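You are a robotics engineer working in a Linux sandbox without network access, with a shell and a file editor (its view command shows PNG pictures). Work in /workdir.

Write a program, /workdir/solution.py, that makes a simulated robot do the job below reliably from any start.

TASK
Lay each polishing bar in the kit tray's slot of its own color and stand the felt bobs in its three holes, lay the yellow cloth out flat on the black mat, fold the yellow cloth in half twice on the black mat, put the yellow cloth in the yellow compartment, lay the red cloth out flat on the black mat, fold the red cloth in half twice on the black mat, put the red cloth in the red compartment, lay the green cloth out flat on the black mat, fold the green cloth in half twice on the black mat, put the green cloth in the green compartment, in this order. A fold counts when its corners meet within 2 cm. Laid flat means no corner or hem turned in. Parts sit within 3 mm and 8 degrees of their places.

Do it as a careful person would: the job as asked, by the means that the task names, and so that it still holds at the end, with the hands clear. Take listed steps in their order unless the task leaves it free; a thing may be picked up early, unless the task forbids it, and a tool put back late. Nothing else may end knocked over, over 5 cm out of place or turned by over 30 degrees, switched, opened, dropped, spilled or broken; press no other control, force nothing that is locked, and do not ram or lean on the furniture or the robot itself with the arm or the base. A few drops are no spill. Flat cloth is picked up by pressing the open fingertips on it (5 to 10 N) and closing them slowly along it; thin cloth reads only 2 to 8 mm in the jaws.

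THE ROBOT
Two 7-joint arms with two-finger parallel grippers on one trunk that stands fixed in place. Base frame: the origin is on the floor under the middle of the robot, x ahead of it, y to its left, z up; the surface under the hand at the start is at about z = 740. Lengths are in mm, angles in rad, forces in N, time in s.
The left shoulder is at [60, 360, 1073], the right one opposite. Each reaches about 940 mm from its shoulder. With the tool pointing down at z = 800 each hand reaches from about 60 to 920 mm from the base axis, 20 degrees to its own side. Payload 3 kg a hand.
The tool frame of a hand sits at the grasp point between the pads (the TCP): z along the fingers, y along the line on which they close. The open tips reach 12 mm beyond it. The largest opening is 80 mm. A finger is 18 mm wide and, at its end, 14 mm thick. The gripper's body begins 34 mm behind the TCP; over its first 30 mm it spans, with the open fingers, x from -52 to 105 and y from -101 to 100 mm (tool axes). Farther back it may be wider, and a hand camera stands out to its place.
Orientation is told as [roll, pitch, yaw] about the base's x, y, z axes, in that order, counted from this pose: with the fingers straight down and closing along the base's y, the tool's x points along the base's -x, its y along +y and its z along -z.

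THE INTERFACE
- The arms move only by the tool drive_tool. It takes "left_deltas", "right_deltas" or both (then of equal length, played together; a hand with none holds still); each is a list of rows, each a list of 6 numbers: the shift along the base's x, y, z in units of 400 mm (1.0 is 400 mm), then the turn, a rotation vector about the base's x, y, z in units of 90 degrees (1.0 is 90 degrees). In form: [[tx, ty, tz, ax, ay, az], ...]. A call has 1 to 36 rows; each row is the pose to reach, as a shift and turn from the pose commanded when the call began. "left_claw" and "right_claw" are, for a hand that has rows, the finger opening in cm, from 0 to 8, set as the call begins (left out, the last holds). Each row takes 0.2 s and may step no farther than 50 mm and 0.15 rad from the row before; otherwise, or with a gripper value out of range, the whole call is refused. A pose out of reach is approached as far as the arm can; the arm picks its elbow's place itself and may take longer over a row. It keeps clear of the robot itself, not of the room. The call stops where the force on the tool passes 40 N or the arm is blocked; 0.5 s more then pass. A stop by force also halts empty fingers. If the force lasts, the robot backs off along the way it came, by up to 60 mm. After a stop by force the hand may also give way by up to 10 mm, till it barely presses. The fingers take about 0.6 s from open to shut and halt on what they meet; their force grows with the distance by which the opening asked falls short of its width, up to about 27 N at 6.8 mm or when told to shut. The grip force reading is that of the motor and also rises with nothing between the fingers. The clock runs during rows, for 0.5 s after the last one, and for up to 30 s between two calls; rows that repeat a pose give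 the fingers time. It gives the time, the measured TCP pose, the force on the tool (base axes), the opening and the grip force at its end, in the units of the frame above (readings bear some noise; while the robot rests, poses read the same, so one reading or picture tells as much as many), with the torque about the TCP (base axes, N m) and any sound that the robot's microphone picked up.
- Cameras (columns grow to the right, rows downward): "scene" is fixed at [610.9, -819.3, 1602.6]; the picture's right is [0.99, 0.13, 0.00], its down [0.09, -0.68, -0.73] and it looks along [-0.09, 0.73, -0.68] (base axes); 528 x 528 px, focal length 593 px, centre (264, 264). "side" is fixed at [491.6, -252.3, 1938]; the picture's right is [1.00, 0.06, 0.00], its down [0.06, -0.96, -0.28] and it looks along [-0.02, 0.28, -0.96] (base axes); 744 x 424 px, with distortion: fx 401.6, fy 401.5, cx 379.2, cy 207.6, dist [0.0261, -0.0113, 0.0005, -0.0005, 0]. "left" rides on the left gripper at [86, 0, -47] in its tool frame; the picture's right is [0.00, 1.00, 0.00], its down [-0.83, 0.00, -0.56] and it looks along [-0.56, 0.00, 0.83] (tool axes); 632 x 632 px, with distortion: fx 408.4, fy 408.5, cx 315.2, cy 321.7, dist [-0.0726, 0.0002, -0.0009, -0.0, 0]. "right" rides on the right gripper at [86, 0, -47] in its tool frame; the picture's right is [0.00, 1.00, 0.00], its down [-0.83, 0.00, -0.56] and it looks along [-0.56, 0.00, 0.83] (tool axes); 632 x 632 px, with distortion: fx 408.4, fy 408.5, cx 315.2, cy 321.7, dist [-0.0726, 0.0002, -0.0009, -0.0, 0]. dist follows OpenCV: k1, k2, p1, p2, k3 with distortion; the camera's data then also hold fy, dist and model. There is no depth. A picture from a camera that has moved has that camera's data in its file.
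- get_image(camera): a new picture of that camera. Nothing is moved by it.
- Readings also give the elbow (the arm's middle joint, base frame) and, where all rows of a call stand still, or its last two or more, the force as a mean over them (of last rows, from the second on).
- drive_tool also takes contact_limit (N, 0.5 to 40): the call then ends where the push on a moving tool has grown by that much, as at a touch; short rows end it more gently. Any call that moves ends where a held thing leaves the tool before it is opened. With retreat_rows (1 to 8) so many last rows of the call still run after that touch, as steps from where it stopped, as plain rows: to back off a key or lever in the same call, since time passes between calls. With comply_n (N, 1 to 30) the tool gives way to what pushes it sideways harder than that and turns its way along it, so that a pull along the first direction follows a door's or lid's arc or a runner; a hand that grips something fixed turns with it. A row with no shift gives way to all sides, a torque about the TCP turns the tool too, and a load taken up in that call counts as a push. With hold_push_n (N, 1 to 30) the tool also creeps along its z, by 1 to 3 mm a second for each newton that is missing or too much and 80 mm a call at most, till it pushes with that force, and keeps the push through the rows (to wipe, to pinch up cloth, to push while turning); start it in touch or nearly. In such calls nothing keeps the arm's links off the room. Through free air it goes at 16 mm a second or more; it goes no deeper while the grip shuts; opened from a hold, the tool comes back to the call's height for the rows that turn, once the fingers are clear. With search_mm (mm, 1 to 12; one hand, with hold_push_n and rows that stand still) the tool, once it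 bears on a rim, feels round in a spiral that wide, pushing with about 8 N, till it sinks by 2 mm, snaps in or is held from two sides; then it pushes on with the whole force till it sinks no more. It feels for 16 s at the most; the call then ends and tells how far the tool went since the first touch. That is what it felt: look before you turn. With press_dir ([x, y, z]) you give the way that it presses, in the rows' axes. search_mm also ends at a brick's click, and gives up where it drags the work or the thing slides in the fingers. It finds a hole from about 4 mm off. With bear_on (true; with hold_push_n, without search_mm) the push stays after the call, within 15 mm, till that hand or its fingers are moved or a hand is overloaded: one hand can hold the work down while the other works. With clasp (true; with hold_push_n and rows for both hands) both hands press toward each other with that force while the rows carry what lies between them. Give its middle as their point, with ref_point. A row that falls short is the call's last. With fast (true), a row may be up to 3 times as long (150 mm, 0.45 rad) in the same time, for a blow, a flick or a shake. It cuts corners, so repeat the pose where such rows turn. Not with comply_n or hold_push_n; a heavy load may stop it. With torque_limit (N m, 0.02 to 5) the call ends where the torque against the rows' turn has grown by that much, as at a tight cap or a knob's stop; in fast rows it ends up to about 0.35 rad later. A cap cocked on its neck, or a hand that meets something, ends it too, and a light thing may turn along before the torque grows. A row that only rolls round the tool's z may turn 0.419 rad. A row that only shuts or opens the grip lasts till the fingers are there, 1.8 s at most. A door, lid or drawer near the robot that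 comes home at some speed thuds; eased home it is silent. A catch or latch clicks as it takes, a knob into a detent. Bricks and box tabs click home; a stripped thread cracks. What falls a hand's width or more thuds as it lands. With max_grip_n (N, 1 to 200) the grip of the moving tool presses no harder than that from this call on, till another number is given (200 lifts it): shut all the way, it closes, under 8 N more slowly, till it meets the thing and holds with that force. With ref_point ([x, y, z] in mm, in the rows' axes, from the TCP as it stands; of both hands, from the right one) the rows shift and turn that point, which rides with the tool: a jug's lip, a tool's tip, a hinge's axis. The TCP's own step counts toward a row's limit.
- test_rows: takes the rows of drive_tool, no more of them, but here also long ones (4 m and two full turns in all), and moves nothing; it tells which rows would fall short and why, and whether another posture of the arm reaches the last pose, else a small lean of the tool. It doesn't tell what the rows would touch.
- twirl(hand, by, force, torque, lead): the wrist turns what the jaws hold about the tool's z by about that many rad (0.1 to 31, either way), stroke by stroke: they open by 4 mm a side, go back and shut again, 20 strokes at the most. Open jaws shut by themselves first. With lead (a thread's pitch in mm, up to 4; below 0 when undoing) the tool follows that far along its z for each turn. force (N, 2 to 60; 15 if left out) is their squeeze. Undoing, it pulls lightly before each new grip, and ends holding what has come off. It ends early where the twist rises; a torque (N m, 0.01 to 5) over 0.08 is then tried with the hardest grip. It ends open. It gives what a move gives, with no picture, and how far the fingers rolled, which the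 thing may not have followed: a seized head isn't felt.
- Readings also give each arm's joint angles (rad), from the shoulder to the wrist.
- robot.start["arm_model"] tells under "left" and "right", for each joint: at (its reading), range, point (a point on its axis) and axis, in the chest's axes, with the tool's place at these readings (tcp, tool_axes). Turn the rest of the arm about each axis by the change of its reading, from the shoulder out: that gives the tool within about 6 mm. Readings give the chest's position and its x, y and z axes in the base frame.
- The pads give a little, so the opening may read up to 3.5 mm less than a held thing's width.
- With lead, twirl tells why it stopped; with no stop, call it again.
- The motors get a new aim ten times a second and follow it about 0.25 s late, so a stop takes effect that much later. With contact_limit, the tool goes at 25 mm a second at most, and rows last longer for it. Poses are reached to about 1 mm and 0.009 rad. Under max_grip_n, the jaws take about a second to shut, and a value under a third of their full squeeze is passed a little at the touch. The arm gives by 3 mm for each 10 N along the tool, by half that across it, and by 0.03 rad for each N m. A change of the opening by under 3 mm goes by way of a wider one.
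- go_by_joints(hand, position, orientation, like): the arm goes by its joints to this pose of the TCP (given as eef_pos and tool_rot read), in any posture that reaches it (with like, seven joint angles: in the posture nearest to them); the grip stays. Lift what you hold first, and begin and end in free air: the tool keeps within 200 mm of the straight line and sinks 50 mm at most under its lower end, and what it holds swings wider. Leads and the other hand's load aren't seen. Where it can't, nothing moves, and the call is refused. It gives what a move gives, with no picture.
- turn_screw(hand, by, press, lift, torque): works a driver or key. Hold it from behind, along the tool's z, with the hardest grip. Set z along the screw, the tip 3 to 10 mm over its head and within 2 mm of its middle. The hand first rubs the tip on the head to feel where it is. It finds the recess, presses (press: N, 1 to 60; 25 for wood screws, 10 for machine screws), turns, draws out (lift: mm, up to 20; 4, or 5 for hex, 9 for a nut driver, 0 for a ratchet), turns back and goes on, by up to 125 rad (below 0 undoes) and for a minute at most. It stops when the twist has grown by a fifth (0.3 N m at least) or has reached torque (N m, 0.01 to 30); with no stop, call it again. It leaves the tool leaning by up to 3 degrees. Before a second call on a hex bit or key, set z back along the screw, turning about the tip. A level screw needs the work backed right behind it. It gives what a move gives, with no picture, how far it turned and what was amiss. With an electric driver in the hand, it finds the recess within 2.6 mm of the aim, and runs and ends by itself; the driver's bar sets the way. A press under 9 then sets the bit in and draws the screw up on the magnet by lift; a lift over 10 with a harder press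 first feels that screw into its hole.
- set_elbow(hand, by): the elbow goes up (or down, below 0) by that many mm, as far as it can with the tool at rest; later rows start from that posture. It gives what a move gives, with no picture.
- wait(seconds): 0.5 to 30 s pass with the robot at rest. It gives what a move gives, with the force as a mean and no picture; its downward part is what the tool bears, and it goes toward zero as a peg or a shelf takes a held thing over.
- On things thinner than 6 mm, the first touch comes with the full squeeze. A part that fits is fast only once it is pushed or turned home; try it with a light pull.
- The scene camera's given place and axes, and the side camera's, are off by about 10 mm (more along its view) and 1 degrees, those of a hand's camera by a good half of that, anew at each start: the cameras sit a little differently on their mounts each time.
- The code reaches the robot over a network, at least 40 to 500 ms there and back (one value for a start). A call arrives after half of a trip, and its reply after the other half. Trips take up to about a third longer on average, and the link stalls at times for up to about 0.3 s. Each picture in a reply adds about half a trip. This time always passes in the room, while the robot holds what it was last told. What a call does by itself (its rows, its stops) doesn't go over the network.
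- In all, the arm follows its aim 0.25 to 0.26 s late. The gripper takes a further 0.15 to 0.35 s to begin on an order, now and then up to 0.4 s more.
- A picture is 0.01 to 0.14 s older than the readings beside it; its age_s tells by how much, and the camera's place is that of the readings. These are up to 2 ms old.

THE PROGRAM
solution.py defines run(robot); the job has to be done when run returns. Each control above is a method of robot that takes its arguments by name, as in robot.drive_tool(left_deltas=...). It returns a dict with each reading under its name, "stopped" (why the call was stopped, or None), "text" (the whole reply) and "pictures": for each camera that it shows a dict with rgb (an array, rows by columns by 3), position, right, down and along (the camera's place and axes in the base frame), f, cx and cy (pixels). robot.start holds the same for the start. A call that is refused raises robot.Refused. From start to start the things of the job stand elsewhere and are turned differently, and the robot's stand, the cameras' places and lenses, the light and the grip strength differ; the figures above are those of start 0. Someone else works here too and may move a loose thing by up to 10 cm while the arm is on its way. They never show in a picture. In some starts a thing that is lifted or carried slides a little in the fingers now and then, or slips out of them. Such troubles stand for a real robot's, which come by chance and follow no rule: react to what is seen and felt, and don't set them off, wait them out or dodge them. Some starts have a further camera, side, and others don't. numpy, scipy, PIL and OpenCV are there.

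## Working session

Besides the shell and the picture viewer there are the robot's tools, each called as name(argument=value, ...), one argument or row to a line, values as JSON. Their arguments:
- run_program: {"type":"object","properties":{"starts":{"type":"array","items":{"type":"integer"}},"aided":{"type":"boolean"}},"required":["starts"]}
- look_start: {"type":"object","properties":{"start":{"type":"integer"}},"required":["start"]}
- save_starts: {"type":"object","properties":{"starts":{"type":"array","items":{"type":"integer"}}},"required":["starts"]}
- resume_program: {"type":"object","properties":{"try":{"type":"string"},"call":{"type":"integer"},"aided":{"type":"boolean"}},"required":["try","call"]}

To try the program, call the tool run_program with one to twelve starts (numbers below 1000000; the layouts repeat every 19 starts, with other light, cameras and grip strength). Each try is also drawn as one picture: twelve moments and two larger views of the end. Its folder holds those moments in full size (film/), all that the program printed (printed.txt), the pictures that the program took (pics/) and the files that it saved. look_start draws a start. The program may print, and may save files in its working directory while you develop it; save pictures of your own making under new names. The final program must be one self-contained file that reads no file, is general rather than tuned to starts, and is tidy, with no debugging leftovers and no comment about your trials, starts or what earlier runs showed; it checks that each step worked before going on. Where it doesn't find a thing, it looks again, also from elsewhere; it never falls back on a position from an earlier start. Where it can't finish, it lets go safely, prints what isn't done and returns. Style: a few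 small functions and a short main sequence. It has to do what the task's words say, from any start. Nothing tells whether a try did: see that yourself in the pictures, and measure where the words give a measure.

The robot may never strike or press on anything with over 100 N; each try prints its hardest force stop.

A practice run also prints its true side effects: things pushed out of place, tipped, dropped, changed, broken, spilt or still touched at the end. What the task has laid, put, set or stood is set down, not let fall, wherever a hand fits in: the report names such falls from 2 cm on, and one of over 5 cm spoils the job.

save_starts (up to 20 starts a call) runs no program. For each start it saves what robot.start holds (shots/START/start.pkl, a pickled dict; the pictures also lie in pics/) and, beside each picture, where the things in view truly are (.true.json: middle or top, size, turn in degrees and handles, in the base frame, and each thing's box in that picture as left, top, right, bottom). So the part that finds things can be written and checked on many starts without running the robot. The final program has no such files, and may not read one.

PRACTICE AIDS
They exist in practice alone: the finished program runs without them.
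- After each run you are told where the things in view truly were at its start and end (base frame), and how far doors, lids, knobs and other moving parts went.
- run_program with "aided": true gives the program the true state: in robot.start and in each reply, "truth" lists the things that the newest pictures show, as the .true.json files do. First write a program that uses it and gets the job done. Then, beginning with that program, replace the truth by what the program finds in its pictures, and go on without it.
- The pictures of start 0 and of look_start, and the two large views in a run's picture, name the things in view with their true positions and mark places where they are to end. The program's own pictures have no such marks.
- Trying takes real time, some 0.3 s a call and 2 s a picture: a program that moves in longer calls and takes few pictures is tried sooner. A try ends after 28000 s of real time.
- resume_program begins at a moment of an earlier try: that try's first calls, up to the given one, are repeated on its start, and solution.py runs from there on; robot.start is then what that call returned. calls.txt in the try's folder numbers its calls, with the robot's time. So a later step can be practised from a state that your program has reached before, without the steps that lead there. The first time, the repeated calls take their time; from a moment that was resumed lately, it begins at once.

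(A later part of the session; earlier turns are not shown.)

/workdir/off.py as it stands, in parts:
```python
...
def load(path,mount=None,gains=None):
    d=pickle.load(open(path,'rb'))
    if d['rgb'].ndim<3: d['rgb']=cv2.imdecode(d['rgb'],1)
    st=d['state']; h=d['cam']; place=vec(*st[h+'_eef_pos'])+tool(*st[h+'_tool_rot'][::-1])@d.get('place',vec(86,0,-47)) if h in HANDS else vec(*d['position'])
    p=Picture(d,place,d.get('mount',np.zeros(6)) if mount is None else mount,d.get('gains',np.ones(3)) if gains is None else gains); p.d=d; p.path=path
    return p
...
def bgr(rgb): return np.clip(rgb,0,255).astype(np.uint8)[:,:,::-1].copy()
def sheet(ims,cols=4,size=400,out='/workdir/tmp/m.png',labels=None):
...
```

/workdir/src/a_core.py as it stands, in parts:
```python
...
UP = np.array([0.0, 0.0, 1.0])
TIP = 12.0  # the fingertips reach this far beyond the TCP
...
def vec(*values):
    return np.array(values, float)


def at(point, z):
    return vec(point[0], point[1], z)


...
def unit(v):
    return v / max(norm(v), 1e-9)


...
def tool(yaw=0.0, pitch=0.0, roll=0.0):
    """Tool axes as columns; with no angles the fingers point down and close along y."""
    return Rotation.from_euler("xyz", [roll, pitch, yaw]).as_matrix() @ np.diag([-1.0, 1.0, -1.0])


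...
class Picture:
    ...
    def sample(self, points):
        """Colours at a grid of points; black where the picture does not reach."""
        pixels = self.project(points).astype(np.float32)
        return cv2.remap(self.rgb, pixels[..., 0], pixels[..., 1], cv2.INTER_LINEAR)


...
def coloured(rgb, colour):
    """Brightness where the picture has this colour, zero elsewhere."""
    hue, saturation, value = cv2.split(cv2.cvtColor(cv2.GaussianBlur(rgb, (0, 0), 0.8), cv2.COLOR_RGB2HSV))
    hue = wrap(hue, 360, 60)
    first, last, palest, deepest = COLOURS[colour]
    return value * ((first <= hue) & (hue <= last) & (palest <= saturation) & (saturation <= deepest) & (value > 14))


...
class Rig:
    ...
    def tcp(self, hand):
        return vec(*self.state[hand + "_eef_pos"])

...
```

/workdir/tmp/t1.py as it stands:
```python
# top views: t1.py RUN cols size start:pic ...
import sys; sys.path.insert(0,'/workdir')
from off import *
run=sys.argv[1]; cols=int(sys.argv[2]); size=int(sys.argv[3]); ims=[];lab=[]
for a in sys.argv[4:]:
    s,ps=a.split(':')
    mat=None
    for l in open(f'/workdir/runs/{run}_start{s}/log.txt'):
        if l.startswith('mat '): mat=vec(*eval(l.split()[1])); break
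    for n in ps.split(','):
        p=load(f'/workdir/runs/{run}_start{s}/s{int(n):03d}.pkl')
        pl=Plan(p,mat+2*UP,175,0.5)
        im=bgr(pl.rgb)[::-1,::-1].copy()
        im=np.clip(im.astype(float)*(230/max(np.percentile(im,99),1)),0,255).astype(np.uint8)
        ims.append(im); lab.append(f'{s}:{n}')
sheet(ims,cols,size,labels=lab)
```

View /workdir/tmp/m1.png

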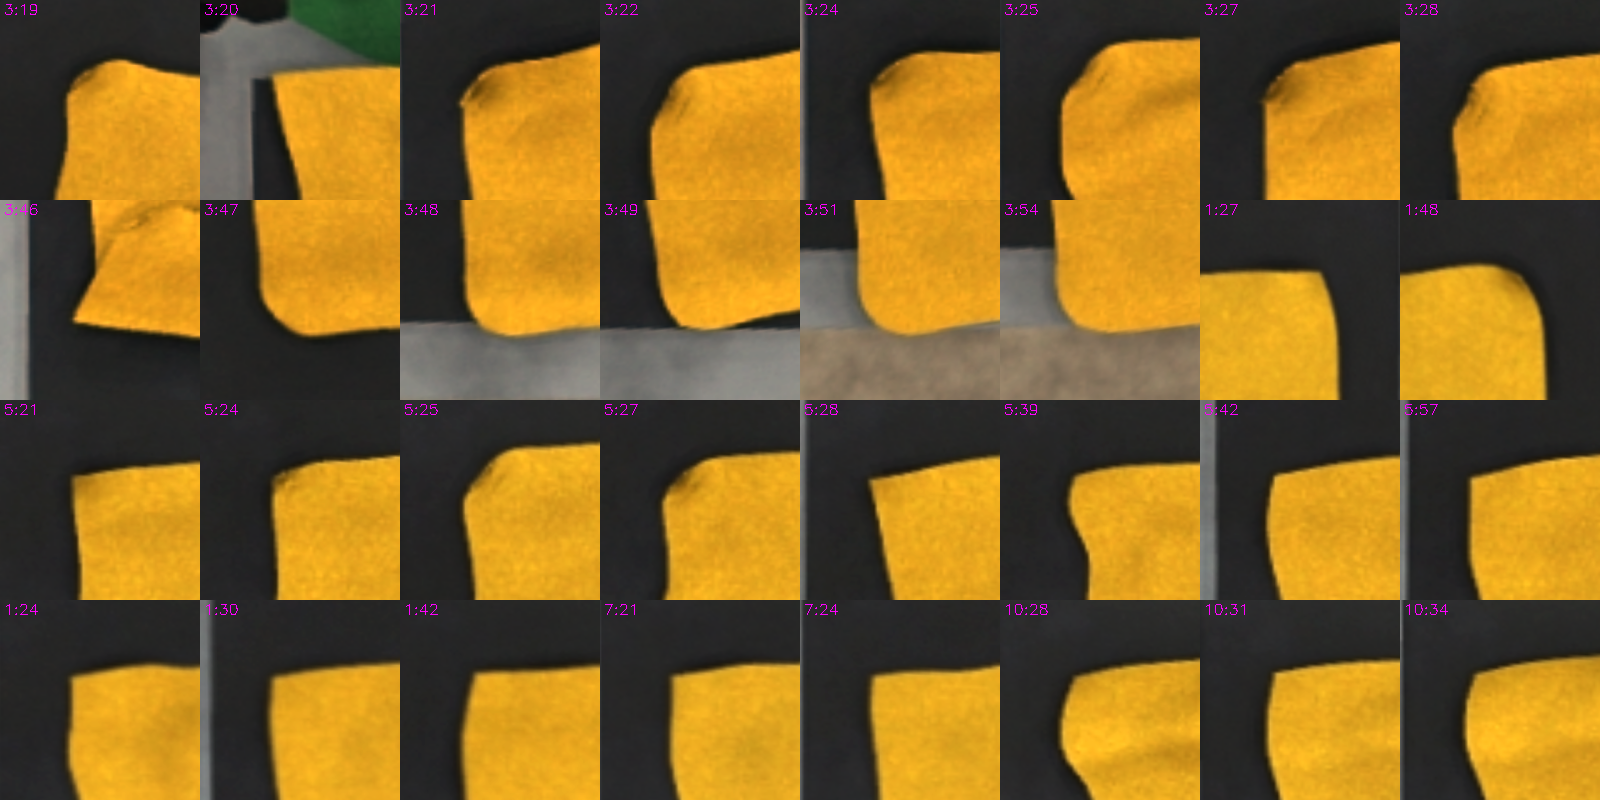

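View /workdir/tmp/m.png

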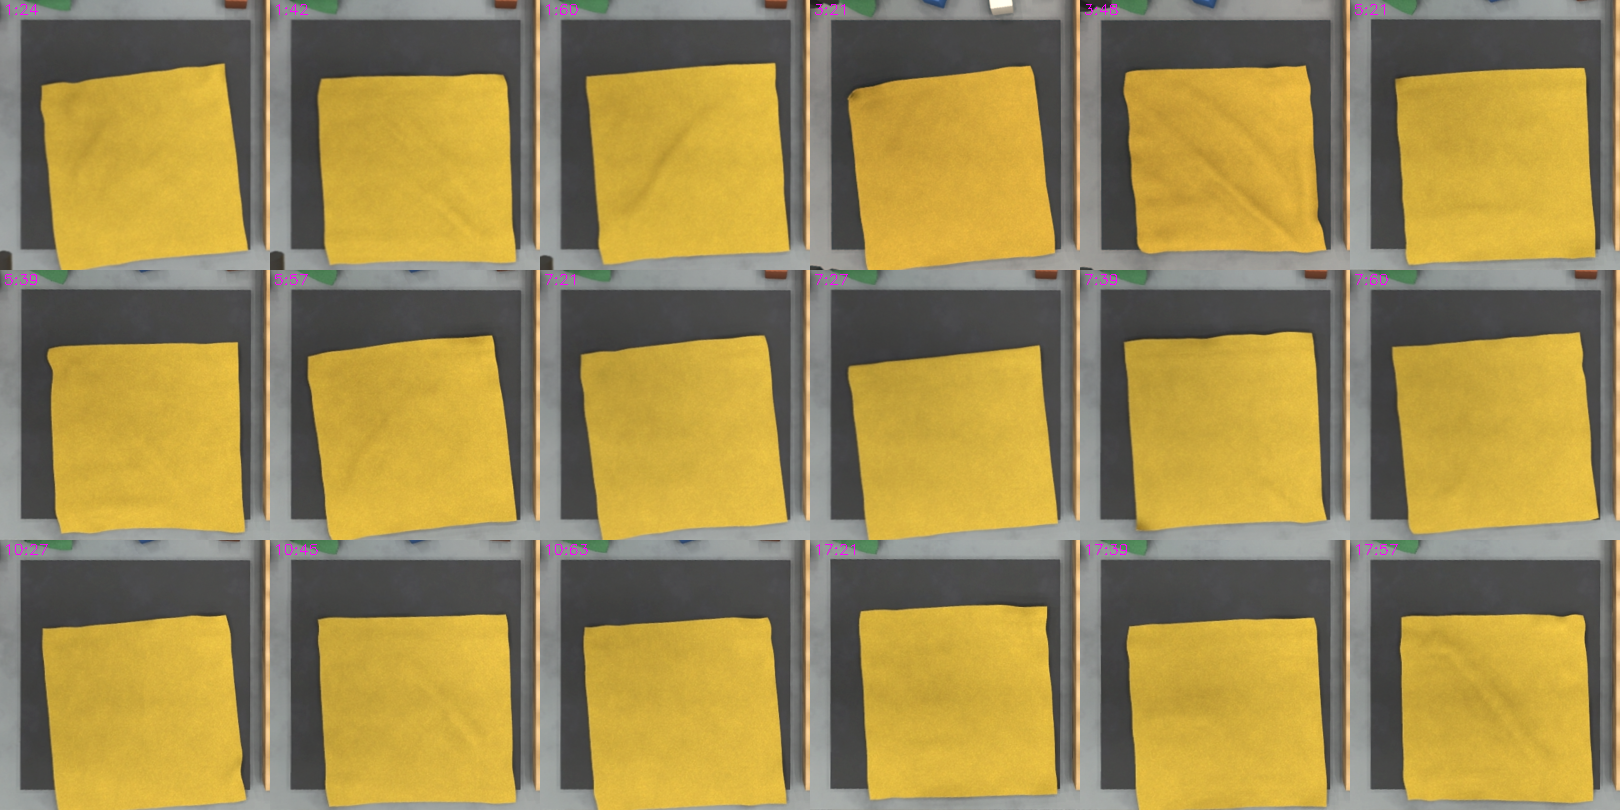

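```bash
cd /workdir && cat > tmp/b2.py <<'E'
import sys,re; sys.path.insert(0,'/workdir')
from off import *
ims=[];lab=[]
for run,s,k in (('019',2,26),('019',3,26),('019',4,44),('019',5,29),('019',8,26),('019',6,34),('022',17,26),('022',17,62),('021',43,68)):
    d=f'/workdir/runs/{run}_start{s}'
    p=load(d+'/s%03d.pkl'%k); st=p.d['state']; ax=tool(*st['right_tool_rot'][::-1]); out=unit(at(ax[:,0],0)); al=np.cross(UP,out); tcp=vec(*st['right_eef_pos'])
    a,b=np.meshgrid(np.arange(0,50,.25),np.arange(-25,25,.25),indexing='ij')
    rgb=p.sample(tcp-(TIP+a[...,None])*UP+b[...,None]*al); m=coloured(rgb,'yellow')>0
    print(run,s,k,round(tcp[2]),[round(m[i*4:i*4+20,80:120].mean(),2) for i in range(0,40,5)])
    im=bgr(rgb*1.5); im[m&~(cv2.erode(m.astype(np.uint8),np.ones((3,3)))>0)]=(255,0,255); ims.append(im); lab.append(f'{s}:{k}')
sheet(ims,5,260,labels=lab)
E
./py tmp/b2.py;  cp tmp/m.png tmp/m1.png; ./py tmp/t1.py 021 2 300 43:65,69
```

```text
019 2 26 805 [np.float64(0.57), np.float64(0.71), np.float64(0.31), np.float64(0.04), np.float64(0.0), np.float64(0.0), np.float64(0.0), np.float64(0.0)]
019 3 26 806 [np.float64(0.35), np.float64(0.61), np.float64(0.18), np.float64(0.0), np.float64(0.0), np.float64(0.0), np.float64(0.0), np.float64(0.0)]
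019 4 44 804 [np.float64(0.4), np.float64(0.32), np.float64(0.01), np.float64(0.0), np.float64(0.0), np.float64(0.0), np.float64(0.0), np.float64(0.0)]
019 5 29 805 [np.float64(0.56), np.float64(0.64), np.float64(0.35), np.float64(0.22), np.float64(0.1), np.float64(0.01), np.float64(0.0), np.float64(0.0)]
019 8 26 804 [np.float64(0.56), np.float64(0.85), np.float64(0.42), np.float64(0.04), np.float64(0.0), np.float64(0.0), np.float64(0.0), np.float64(0.0)]
019 6 34 804 [np.float64(0.41), np.float64(0.99), np.float64(1.0), np.float64(0.95), np.float64(0.86), np.float64(0.92), np.float64(0.86), np.float64(0.0)]
022 17 26 808 [np.float64(0.52), np.float64(0.93), np.float64(1.0), np.float64(1.0), np.float64(1.0), np.float64(0.74), np.float64(0.22), np.float64(0.01)]
022 17 62 807 [np.float64(0.52), np.float64(0.96), np.float64(0.99), np.float64(1.0), np.float64(1.0), np.float64(1.0), np.float64(1.0), np.float64(0.96)]
021 43 68 807 [np.float64(0.47), np.float64(0.44), np.float64(0.01), np.float64(0.0), np.float64(0.0), np.float64(0.0), np.float64(0.0), np.float64(0.0)]
```

View /workdir/tmp/m1.png

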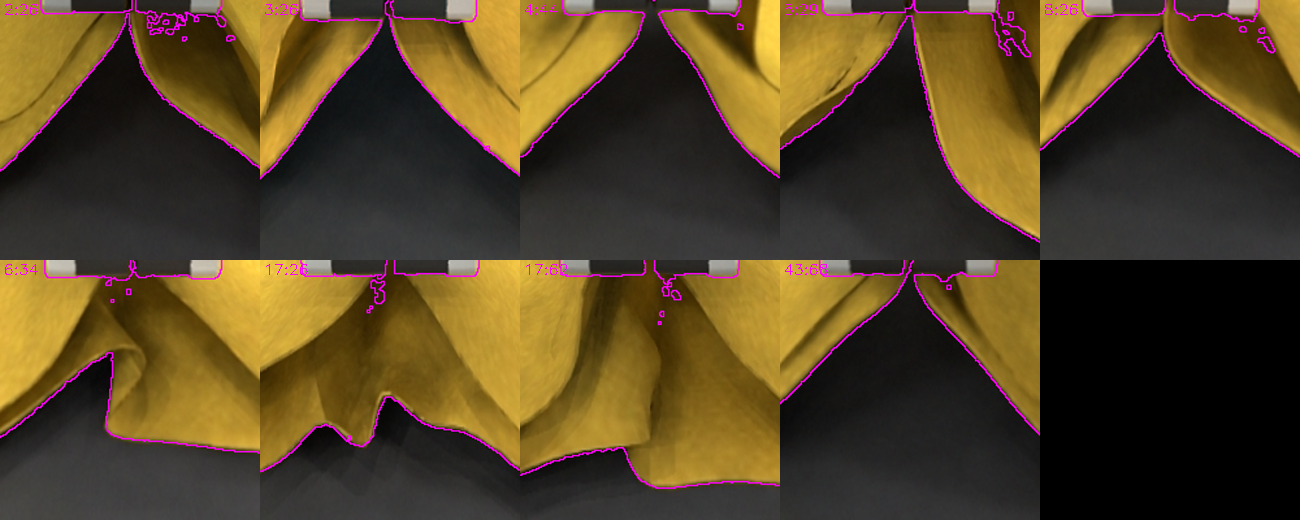

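View /workdir/tmp/m.png

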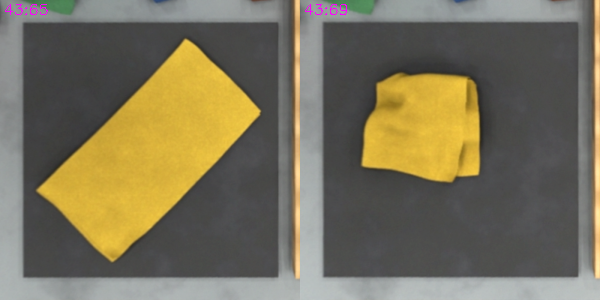

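```bash
cd /workdir && grep -n -E "stopped|TROUBLE|blocked" runs/022_start15/log.txt | grep -v -E "TAUT|pull_taut" | cut -c1-250 | head -24; grep -E "TROUBLE" runs/02[12]_start*/log.txt | sed 's/.*log.txt://' | cut -c1-110 | sort | uniq -c | sort -rn
```

```text
95:t175 draw/slide n25 l[417.5,270.1,758.1] F[1,0,1] w4.5 g0 T[-2,0] r[417.3,70.4,757.4] F[0,-1,1] w3.3 g0 T[-6,-4] stopped in row 3 (left hand): the force on the tool passed its limit at 40 N (the readings are from 
97:t178 draw/slide n24 l[420.6,269.8,758.4] F[0,0,1] w4.5 g0 T[10,-1] r[421.2,70.8,757.3] F[0,0,0] w3.3 g0 T[0,-3] stopped in row 3 (left hand): the force on the tool passed its limit at 40 N (the readings are from 
99:t180 draw/slide n24 l[420.8,270.0,757.0] F[-2,0,8] w4.5 g0 T[4,-8] r[421.3,71.0,756.9] F[0,-1,2] w3.3 g0 T[2,-2] stopped in row 1 (left hand): the force on the tool passed its limit at 40 N (the readings are from 
101:t183 draw/slide n24 l[425.4,270.6,757.0] F[2,2,8] w4.3 g0 T[-3,-1] r[425.7,71.4,757.5] F[0,-1,1] w3.3 g0 T[-1,-3] stopped in row 3 (left hand): the force on the tool passed its limit at 40 N (the readings are from 
103:t185 draw/slide n23 l[426.5,270.7,757.1] F[-1,-1,5] w4.8 g0 T[2,-3] r[426.9,71.4,757.3] F[0,0,2] w3.3 g0 T[5,1] stopped in row 2 (left hand): the force on the tool passed its limit at 40 N (the readings are from 
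119:t203 lay_anew/pinch/touch/press n3 l[403.2,267.8,757.0] F[-1,1,4] w47.6 g0 T[-3,-2] r[409.6,61.2,757.0] F[0,1,1] w48.1 g0 T[4,-1] stopped in row 3 (left hand): the force on the tool passed its limit at 40 N (the readings are from 
120:t204 lay_anew/pinch/touch/press n3 l[403.5,268.3,757.2] F[0,-1,1] w47.6 g0 T[-2,-4] r[409.7,61.2,757.0] F[-1,-1,1] w48.1 g0 T[4,0] stopped in row 3 (left hand): the force on the tool passed its limit at 40 N (the readings are from 
121:t206 lay_anew/pinch/touch/press n3 l[403.7,268.6,757.4] F[-1,0,2] w47.5 g0 T[1,0] r[409.6,61.3,757.0] F[0,0,2] w48.1 g0 T[0,2] stopped in row 3 (left hand): the force on the tool passed its limit at 40 N (the readings are from 
122:t208 lay_anew/pinch n1 l[404.0,269.0,757.0] F[-1,-1,5] w0.0 g12 T[-2,-7] r[410.6,62.2,757.4] F[-1,-1,0] w2.3 g14 T[2,1] stopped in row 1 (left hand): the force on the tool passed its limit at 40 N (the readings are from 
132:t221 lay_anew/pinch n1 l[402.6,268.0,757.4] F[0,0,1] w1.9 g36 T[3,-3] stopped in row 1 (left hand): the force on the tool passed its limit at 40 N (the readings are from 
133:t223 lay_anew/pinch/press n3 l[402.5,268.3,757.0] F[-3,1,13] w1.9 g36 T[22,-9] stopped in row 3 (left hand): the force on the tool passed its limit at 40 N (the readings are from 
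134:t225 lay_anew/pinch/press n3 l[401.8,268.1,757.4] F[0,-1,0] w1.9 g36 T[0,-2] stopped in row 3 (left hand): the force on the tool passed its limit at 40 N (the readings are from 
135:t226 lay_anew/pinch/press n3 l[401.7,268.0,757.0] F[-3,1,7] w1.9 g36 T[12,-7] stopped in row 3 (left hand): the force on the tool passed its limit at 40 N (the readings are from 
137:t228 lay_anew/pinch/lift n1 l[400.6,267.6,757.9] F[1,0,0] w1.9 g36 stopped in row 1 (left hand): the force on the tool passed its limit at 40 N (the readings are from 
155:t263 draw/touch/press n3 l[425.7,256.2,757.3] F[0,0,2] w3.8 g0 T[-1,0] r[432.8,52.2,757.2] F[-1,0,2] w3.4 g0 T[-6,-4] stopped in row 3 (left hand): the force on the tool passed its limit at 40 N (the readings are from 
157:t266 draw/slide n23 l[429.6,256.9,757.4] F[0,0,1] w3.9 g0 T[0,-2] r[436.4,53.5,757.2] F[0,0,2] w3.4 g0 T[-5,-2] stopped in row 3 (left hand): the force on the tool passed its limit at 40 N (the readings are from 
159:t268 draw/slide n22 l[437.0,258.2,758.3] F[1,0,0] w3.9 g0 T[1,-4] r[442.1,54.5,757.6] F[0,0,1] w3.4 g0 T[-2,-6] stopped in row 4 (left hand): the force on the tool passed its limit at 40 N (the readings are from 
161:t271 draw/slide n21 l[437.9,258.2,758.0] F[1,0,2] w3.8 g0 T[6,-1] r[443.3,54.2,757.2] F[0,1,1] w3.4 g0 T[-3,-2] stopped in row 2 (left hand): the force on the tool passed its limit at 40 N (the readings are from 
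163:t275 draw/slide n21 l[475.9,264.4,756.3] F[0,1,0] w3.9 g0 T[5,-4] r[478.5,59.1,757.5] F[0,0,1] w3.4 g0 T[-2,-3] stopped in row 10 (left hand): the force on the tool passed its limit at 40 N (the readings are from
165:t278 draw/slide n13 l[483.6,264.9,755.9] F[-2,0,2] w4.1 g0 T[-3,-2] r[485.4,60.8,757.1] F[0,1,0] w3.3 g0 T[2,2] stopped in row 4 (left hand): the force on the tool passed its limit at 40 N (the readings are from 
181:t296 lay_anew/pinch/touch/press n3 l[412.6,259.3,757.8] F[1,0,2] w47.5 g0 T[2,-1] r[442.8,54.1,757.2] F[0,0,1] w47.9 g0 T[-2,-7] stopped in row 3 (left hand): the force on the tool passed its limit at 40 N (the readings are from 
182:t297 lay_anew/pinch/touch/press n3 l[412.4,259.0,756.9] F[-2,0,5] w47.9 g1 T[2,-6] r[442.5,54.3,757.3] F[-1,0,1] w47.9 g0 T[-2,6] stopped in row 3 (left hand): the force on the tool passed its limit at 40 N (the readings are from 
183:t299 lay_anew/pinch/touch/press n3 l[411.8,259.0,757.7] F[1,0,1] w47.8 g0 T[3,-1] r[442.6,54.2,757.1] F[0,0,1] w47.9 g0 T[0,-6] stopped in row 3 (left hand): the force on the tool passed its limit at 40 N (the readings are from 
184:t302 lay_anew/pinch n1 l[411.1,259.0,757.9] F[0,0,0] w0.2 g25 T[0,-5] r[443.2,54.7,756.9] F[-1,0,2] w2.1 g12 T[-6,-6] stopped in row 1 (left hand): the force on the tool passed its limit at 40 N (the readings are from 
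     49 TROUBLE pack_cloth yellow the cloth does not lie flat
      3 TROUBLE pack_cloth yellow the second fold is not neat
      3 TROUBLE pack_cloth yellow stopped in row 2 (left hand): the arm was blocked (arm near the other arm); the comm
      1 TROUBLE2 stopped in row 1 (left hand): the arm was blocked (arm near the other arm); the commanded pose is now
      1 TROUBLE pack_cloth yellow the fingers missed the hanging cloth
      1 TROUBLE pack_cloth yellow the fingers missed the cloth
      1 TROUBLE pack_cloth yellow stopped in row 11 (left hand): the force on the tool passed its limit at 69 N (the r
```

```bash
cd /workdir && grep -l -E "arm near the other|at 69 N" runs/02[12]_start*/log.txt; for f in $(grep -l -E "arm near the other|at 69 N" runs/02[12]_start*/log.txt); do grep -B4 -E "^TROUBLE.*(arm near the other|at 69 N)" $f | cut -c1-190; done; grep -h "hardest" runs/02[12]_start*/*.txt | head; echo; grep -c -E "press.*stopped|pinch n1.*stopped" runs/02[12]_start*/log.txt | tr '\n' ' '
```

```text
runs/021_start34/log.txt
runs/022_start15/log.txt
runs/022_start17/log.txt
TAUT 201.50 213.40 True
t287 lay_anew/lay_over_edge/lay n22 l[249.0,264.9,766.6] F[0,0,-1] w2.0 g37 r[248.0,54.0,767.4] F[1,0,0] w2.3 g37 
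t289 lay_anew/lay_over_edge/let_go n1 l[248.3,264.8,767.1] F[0,0,1] w39.9 g0 r[248.1,53.9,767.4] F[0,1,0] w40.0 g0 
t290 lay_anew/lay_over_edge/let_go n6 l[223.0,274.2,764.9] F[0,-1,1] w39.9 g0 r[230.1,54.7,771.5] F[0,0,1] w40.0 g0 stopped in row 2 (left hand): the arm was blocked (arm near the other arm)
TROUBLE pack_cloth yellow stopped in row 2 (left hand): the arm was blocked (arm near the other arm); the commanded pose is now the measured one
--
TAUT 209.10 224.40 True
t427 open_up/lay_over_edge/lay n23 l[248.8,271.5,768.4] F[-1,-2,0] w2.1 g10 r[248.2,49.3,767.4] F[0,2,1] w1.8 g36 
t428 open_up/lay_over_edge/let_go n1 l[248.8,271.4,768.4] F[0,0,0] w40.1 g0 r[248.4,49.3,767.4] F[0,-1,0] w40.0 g0 
t429 open_up/lay_over_edge/let_go n6 l[232.1,274.1,768.1] F[0,-1,-1] w40.1 g0 r[233.9,49.2,769.1] F[-1,0,0] w40.0 g0 stopped in row 2 (left hand): the arm was blocked (arm near the other arm
TROUBLE pack_cloth yellow stopped in row 2 (left hand): the arm was blocked (arm near the other arm); the commanded pose is now the measured one
TAUT 203.00 212.50 True
t333 lay_anew/lay_over_edge/lay n22 l[250.6,265.9,768.9] F[1,0,0] w2.3 g37 r[247.6,55.0,766.7] F[0,0,0] w2.1 g12  left hand out of reach, approached as far as the arm can: row 22 (row 22: th
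t334 lay_anew/lay_over_edge/let_go n1 l[250.6,265.9,768.9] F[1,0,0] w40.1 g0 r[247.8,55.0,766.8] F[0,1,0] w40.4 g0 
t335 lay_anew/lay_over_edge/let_go n6 l[236.1,267.0,769.5] F[0,-1,1] w40.1 g0 r[234.0,55.7,769.3] F[0,0,0] w40.4 g0 stopped in row 2 (left hand): the arm was blocked (arm near the other arm)
TROUBLE pack_cloth yellow stopped in row 2 (left hand): the arm was blocked (arm near the other arm); the commanded pose is now the measured one
--
t338 free_hands n1 l[235.9,267.5,774.3] F[0,0,0] w49.8 g0 
t338 free_hands/park n10 l[236.4,267.4,776.0] F[0,-1,0] w49.8 g0  left hand out of reach, approached as far as the arm can: row 1 (row 1: the arm would meet the other arm; short by 41.0 mm a
t341 free_hands n1 r[235.5,55.2,775.4] F[0,0,0] w50.3 g0 
t344 free_hands/park n15 r[236.4,54.3,775.5] F[2,1,0] w50.3 g0 stopped in row 1 (left hand): the arm was blocked (arm near the other arm); the commanded pose is no right hand out of reach, a
TROUBLE2 stopped in row 1 (left hand): the arm was blocked (arm near the other arm); the commanded pose is now the measured one
--
t834 take_diagonal/hand_over n16 l[418.8,227.8,1179.9] F[-1,0,0] w1.9 g36 r[417.7,61.5,1053.8] F[0,0,0] w1.7 g13  right hand out of reach, approached as far as the arm can: row 9 (row 9: joi
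t835 take_diagonal/hand_over n1 l[419.2,228.0,1179.9] F[0,0,0] w69.9 g0 
t836 take_diagonal/hand_over n11 l[423.4,233.0,1173.9] F[-1,0,0] w69.9 g0 r[417.5,62.2,1056.1] F[0,0,-1] w1.7 g13  right hand out of reach, approached as far as the arm can: row 1 (row 1: jo
t839 take_diagonal/catch/lowest_tip n11 l[541.2,327.3,786.2] F[-1,0,5] w80.0 g0 stopped in row 11 (left hand): the force on the tool passed its limit at 69 N (the readings are from
TROUBLE pack_cloth yellow stopped in row 11 (left hand): the force on the tool passed its limit at 69 N (the readings are from after the stop); the commanded pose is now the me

runs/021_start34/log.txt:42 runs/021_start36/log.txt:0 runs/021_start38/log.txt:0 runs/021_start39/log.txt:16 runs/021_start40/log.txt:0 runs/021_start41/log.txt:1 runs/021_start42/log.txt:3 runs/021_start43/log.txt:1 runs/022_start0/log.txt:30 runs/022_start1/log.txt:1 runs/022_start10/log.txt:0 runs/022_start15/log.txt:32 runs/022_start17/log.txt:0 runs/022_start2/log.txt:33 runs/022_start3/log.txt:3 runs/022_start4/log.txt:19 runs/022_start5/log.txt:0 runs/022_start6/log.txt:33 runs/022_start7/log.txt:0 runs/022_start8/log.txt:15 
```

```bash
cd /workdir && n=$(grep -n "^TROUBLE.*at 69 N" runs/022_start17/log.txt | cut -d: -f1); sed -n "$((n-42)),$((n-2))p" runs/022_start17/log.txt | grep -v "  pic" | cut -c1-330
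```

```text
sed: invalid option -- '4'
Usage: sed [OPTION]... {script-only-if-no-other-script} [input-file]...

  -n, --quiet, --silent
                 suppress automatic printing of pattern space
      --debug
                 annotate program execution
  -e script, --expression=script
                 add the script to the commands to be executed
  -f script-file, --file=script-file
                 add the contents of script-file to the commands to be executed
  --follow-symlinks
                 follow symlinks when processing in place
  -i[SUFFIX], --in-place[=SUFFIX]
                 edit files in place (makes backup if SUFFIX supplied)
  -l N, --line-length=N
                 specify the desired line-wrap length for the 'l' command
  --posix
                 disable all GNU extensions.
  -E, -r, --regexp-extended
                 use extended regular expressions in the script
                 (for portability use POSIX -E).
  -s, --separate
                 consider files as separate rather than as a single,
                 continuous long stream.
      --sandbox
                 operate in sandbox mode (disable e/r/w commands).
  -u, --unbuffered
                 load minimal amounts of data from the input files and flush
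                 the output buffers more often
  -z, --null-data
                 separate lines by NUL characters
      --help     display this help and exit
      --version  output version information and exit

If no -e, --expression, -f, or --file option is given, then the first
non-option argument is taken as the sed script to interpret.  All
remaining arguments are names of input files; if no input files are
specified, then the standard input is read.

GNU sed home page: <https://www.gnu.org/software/sed/>.
General help using GNU software: <https://www.gnu.org/gethelp/>.
```

```bash
cd /workdir && f=runs/022_start15/log.txt; n=$(grep -n "^TROUBLE.*at 69 N" $f | cut -d: -f1); sed -n "$((n-36)),$((n-2))p" $f | grep -v "  pic" | cut -c1-300; grep -h -o -E "(left|right) hand out of reach[^;]*" runs/02[012]_start*/log.txt | sed -E 's/row [0-9]+//g; s/rows [0-9, to-]+//g' | cut -c1-140 | sort | uniq -c | sort -rn | head
```

```text
   BL 10.90
FLAT? 3 0.81
   QUAD [192.3,234.9,202.8,248.7] diag 304.13 319.88 stray 7.02
TROUBLE pack_cloth yellow the cloth does not lie flat
t780 free_hands/lift n1 l[430.1,430.4,1075.1] F[0,0,0] w3.3 g0 r[429.6,131.4,1069.6] F[-1,0,0] w79.9 g0 
t781 free_hands n1 r[429.4,131.4,1069.6] F[0,1,1] w49.9 g0 
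t785 free_hands/park n13 r[428.8,-430.9,1059.1] F[0,0,0] w49.9 g0 
t789 free_hands n20 l[429.8,178.5,787.8] F[0,-1,1] w3.3 g0 
t791 free_hands/let_go n1 l[429.8,178.8,787.9] F[0,0,-1] w40.5 g0 
t793 free_hands/let_go n5 l[429.4,178.2,878.8] F[-1,0,0] w40.5 g0 
t795 free_hands/park n8 l[431.5,430.7,1059.9] F[1,0,0] w40.5 g0 
t799 pick_cloth/survey/travel n13 l[520.6,378.6,1049.0] F[0,0,1] w40.5 g0 
t802 pick_cloth/pinch/touch/travel n8 l[483.6,128.0,825.8] F[0,0,0] w48.4 g0 
t804 pick_cloth/pinch/touch n3 l[481.7,128.0,765.3] F[0,0,0] w48.4 g0 
t806 pick_cloth/pinch/touch n3 l[483.6,125.9,759.0] F[0,0,0] w48.4 g0 
t807 pick_cloth/pinch/touch n3 l[482.9,126.9,756.7] F[0,0,3] w48.4 g0 
t809 pick_cloth/pinch/touch/press n3 l[482.9,126.9,756.6] F[-1,1,7] w48.4 g0 T[3,-1] 
t811 pick_cloth/pinch n1 l[483.1,126.1,756.6] F[1,-3,7] w1.9 g36 T[0,-3] 
t812 pick_cloth/pinch/lift n1 l[482.1,127.4,763.9] F[0,-1,0] w1.9 g36 
PINCH 48.00 [('l', 1.9, 1.9)]
t818 take_diagonal n25 l[420.7,149.8,1273.2] F[0,-1,0] w1.9 g37 r[551.9,-121.1,972.9] F[0,0,-1] w49.9 g0 
t819 take_diagonal/catch/lowest_tip n2 r[551.6,-120.2,972.9] F[0,-1,-1] w80.1 g0 
t822 take_diagonal/catch/lowest_tip n7 r[331.5,-136.4,973.8] F[0,0,1] w80.1 g0 
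t824 take_diagonal/catch/lowest_tip n4 r[404.8,-144.3,974.0] F[0,0,0] w80.1 g0  right hand out of reach, approached as far as the arm can: row 3 (row 3: joint 6, 7 at its end (1 is at the shoulder); short by 36.0 mm and 0.122 rad)
TIP [14.1,71.1,-246.0]
t827 take_diagonal/catch n7 r[434.8,110.2,1028.0] F[0,0,0] w70.0 g0 
t828 take_diagonal/catch n4 r[435.4,221.6,1027.1] F[0,0,0] w70.0 g0 
t831 take_diagonal/catch n1 r[435.2,221.5,1027.1] F[0,0,0] w1.7 g13 
t834 take_diagonal/hand_over n16 l[418.8,227.8,1179.9] F[-1,0,0] w1.9 g36 r[417.7,61.5,1053.8] F[0,0,0] w1.7 g13  right hand out of reach, approached as far as the arm can: row 9 (row 9: joint 6, 7 at its end (1 is at the shoulder); short by 22.0 mm and 0.14 rad)
t835 take_diagonal/hand_over n1 l[419.2,228.0,1179.9] F[0,0,0] w69.9 g0 
t836 take_diagonal/hand_over n11 l[423.4,233.0,1173.9] F[-1,0,0] w69.9 g0 r[417.5,62.2,1056.1] F[0,0,-1] w1.7 g13  right hand out of reach, approached as far as the arm can: row 1 (row 1: joint 6, 7 at its end (1 is at the shoulder); short by 4.0 mm and 0.017 rad)
     24 left hand out of reach, approached as far as the arm can:  (: the arm would meet the other arm
     21 left hand out of reach, approached as far as the arm can:  (: joint 4 at its end (1 is at the shoulder)
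      7 right hand out of reach, approached as far as the arm can:  (: the arm is stretched
      7 right hand out of reach, approached as far as the arm can:  (: joint 6, 7 at its end (1 is at the shoulder)
      6 right hand out of reach, approached as far as the arm can:  (: the arm would meet the other arm
      2 left hand out of reach, approached as far as the arm can:  (: the arm would meet the robot's body
```

```bash
cd /workdir && cat > tmp/j1.py <<'E'
import sys,pickle,glob,numpy as np
for run in sys.argv[1:]:
    print(run); last=None
    for f in sorted(glob.glob(f'/workdir/runs/{run}/s[0-9]*.pkl')):
        d=pickle.load(open(f,'rb'))
        if 'lowest_tip' in d['who']:
            c=d['cam']
            if c!=last: k=0
            k+=1; last=c
            if k%3==0: print(f[-7:-4],c[0],np.round(d['state'][c+'_eef_pos']),np.round(d['state'][c+'_joint angles'],2))
        else: last=None
d=pickle.load(open('/workdir/shots/0/start.pkl','rb'))
print([np.round(j['range'],2).tolist() for j in d['arm_model']['right']['joints']] if 'joints' in d['arm_model']['right'] else d['arm_model']['right'])
E
./py tmp/j1.py 022_start15 022_start1 2>&1 | cut -c1-400; grep -l "joint 6, 7" runs/0*_start*/log.txt | tr '\n' ' '
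```

```text
022_start15
014 r [ 440. -149.  972.] [ 1.07 -0.22 -0.84  2.65  1.18  0.88 -2.32]
017 l [441. 450. 972.] [ 1.62 -0.06 -2.18  2.39  0.69  1.44 -2.56]
026 r [ 443. -149.  975.] [ 0.7  -0.16 -0.48  2.63  1.22  0.96 -2.33]
029 l [441. 450. 972.] [-1.    0.04  0.43  2.39  0.72  1.46 -2.58]
032 r [ 440. -149.  973.] [ 0.92 -0.19 -0.69  2.64  1.2   0.92 -2.33]
045 r [ 405. -144.  974.] [ 1.94 -1.33 -1.41  2.44  2.28 -0.57 -3.66]
022_start1
014 r [ 491. -199.  975.] [ 0.2  -0.03 -0.13  2.49  1.15  1.12 -2.36]
017 l [493. 400. 975.] [ 0.71  0.21 -1.16  2.31  0.95  1.53 -2.59]
020 l [491. 399. 974.] [ 0.66  0.2  -1.12  2.31  0.94  1.54 -2.59]
035 r [ 494. -195.  976.] [ 0.28 -0.02 -0.21  2.48  1.15  1.12 -2.36]
038 l [491. 400. 974.] [-0.03  0.09 -0.39  2.33  0.84  1.43 -2.52]
053 r [ 492. -199.  972.] [ 0.3  -0.02 -0.24  2.48  1.15  1.11 -2.36]
056 l [493. 399. 970.] [-0.01  0.1  -0.41  2.32  0.86  1.43 -2.53]
{'at': [-0.5414, -0.40544, -0.00349, 2.43631, -0.00157, 1.1109, -0.54384], 'range': [[-2.86234, 2.86234], [-1.72788, 1.72788], [-2.86234, 2.86234], [0.10472, 3.03687], [-2.86234, 2.86234], [-0.57596, 3.12414], [-3.64774, 2.07694]], 'point': [[60.0, -360.0, 0.0], [60.0, -360.0, 0.0], [-46.8, -295.8, 290.4], [18.0, -335.1, 322.9], [343.7, -532.2, 226.3], [343.7, -532.2, 226.3], [419.0, -577.7, 119.3
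runs/015_start1/log.txt runs/018_start15/log.txt runs/022_start15/log.txt 
```

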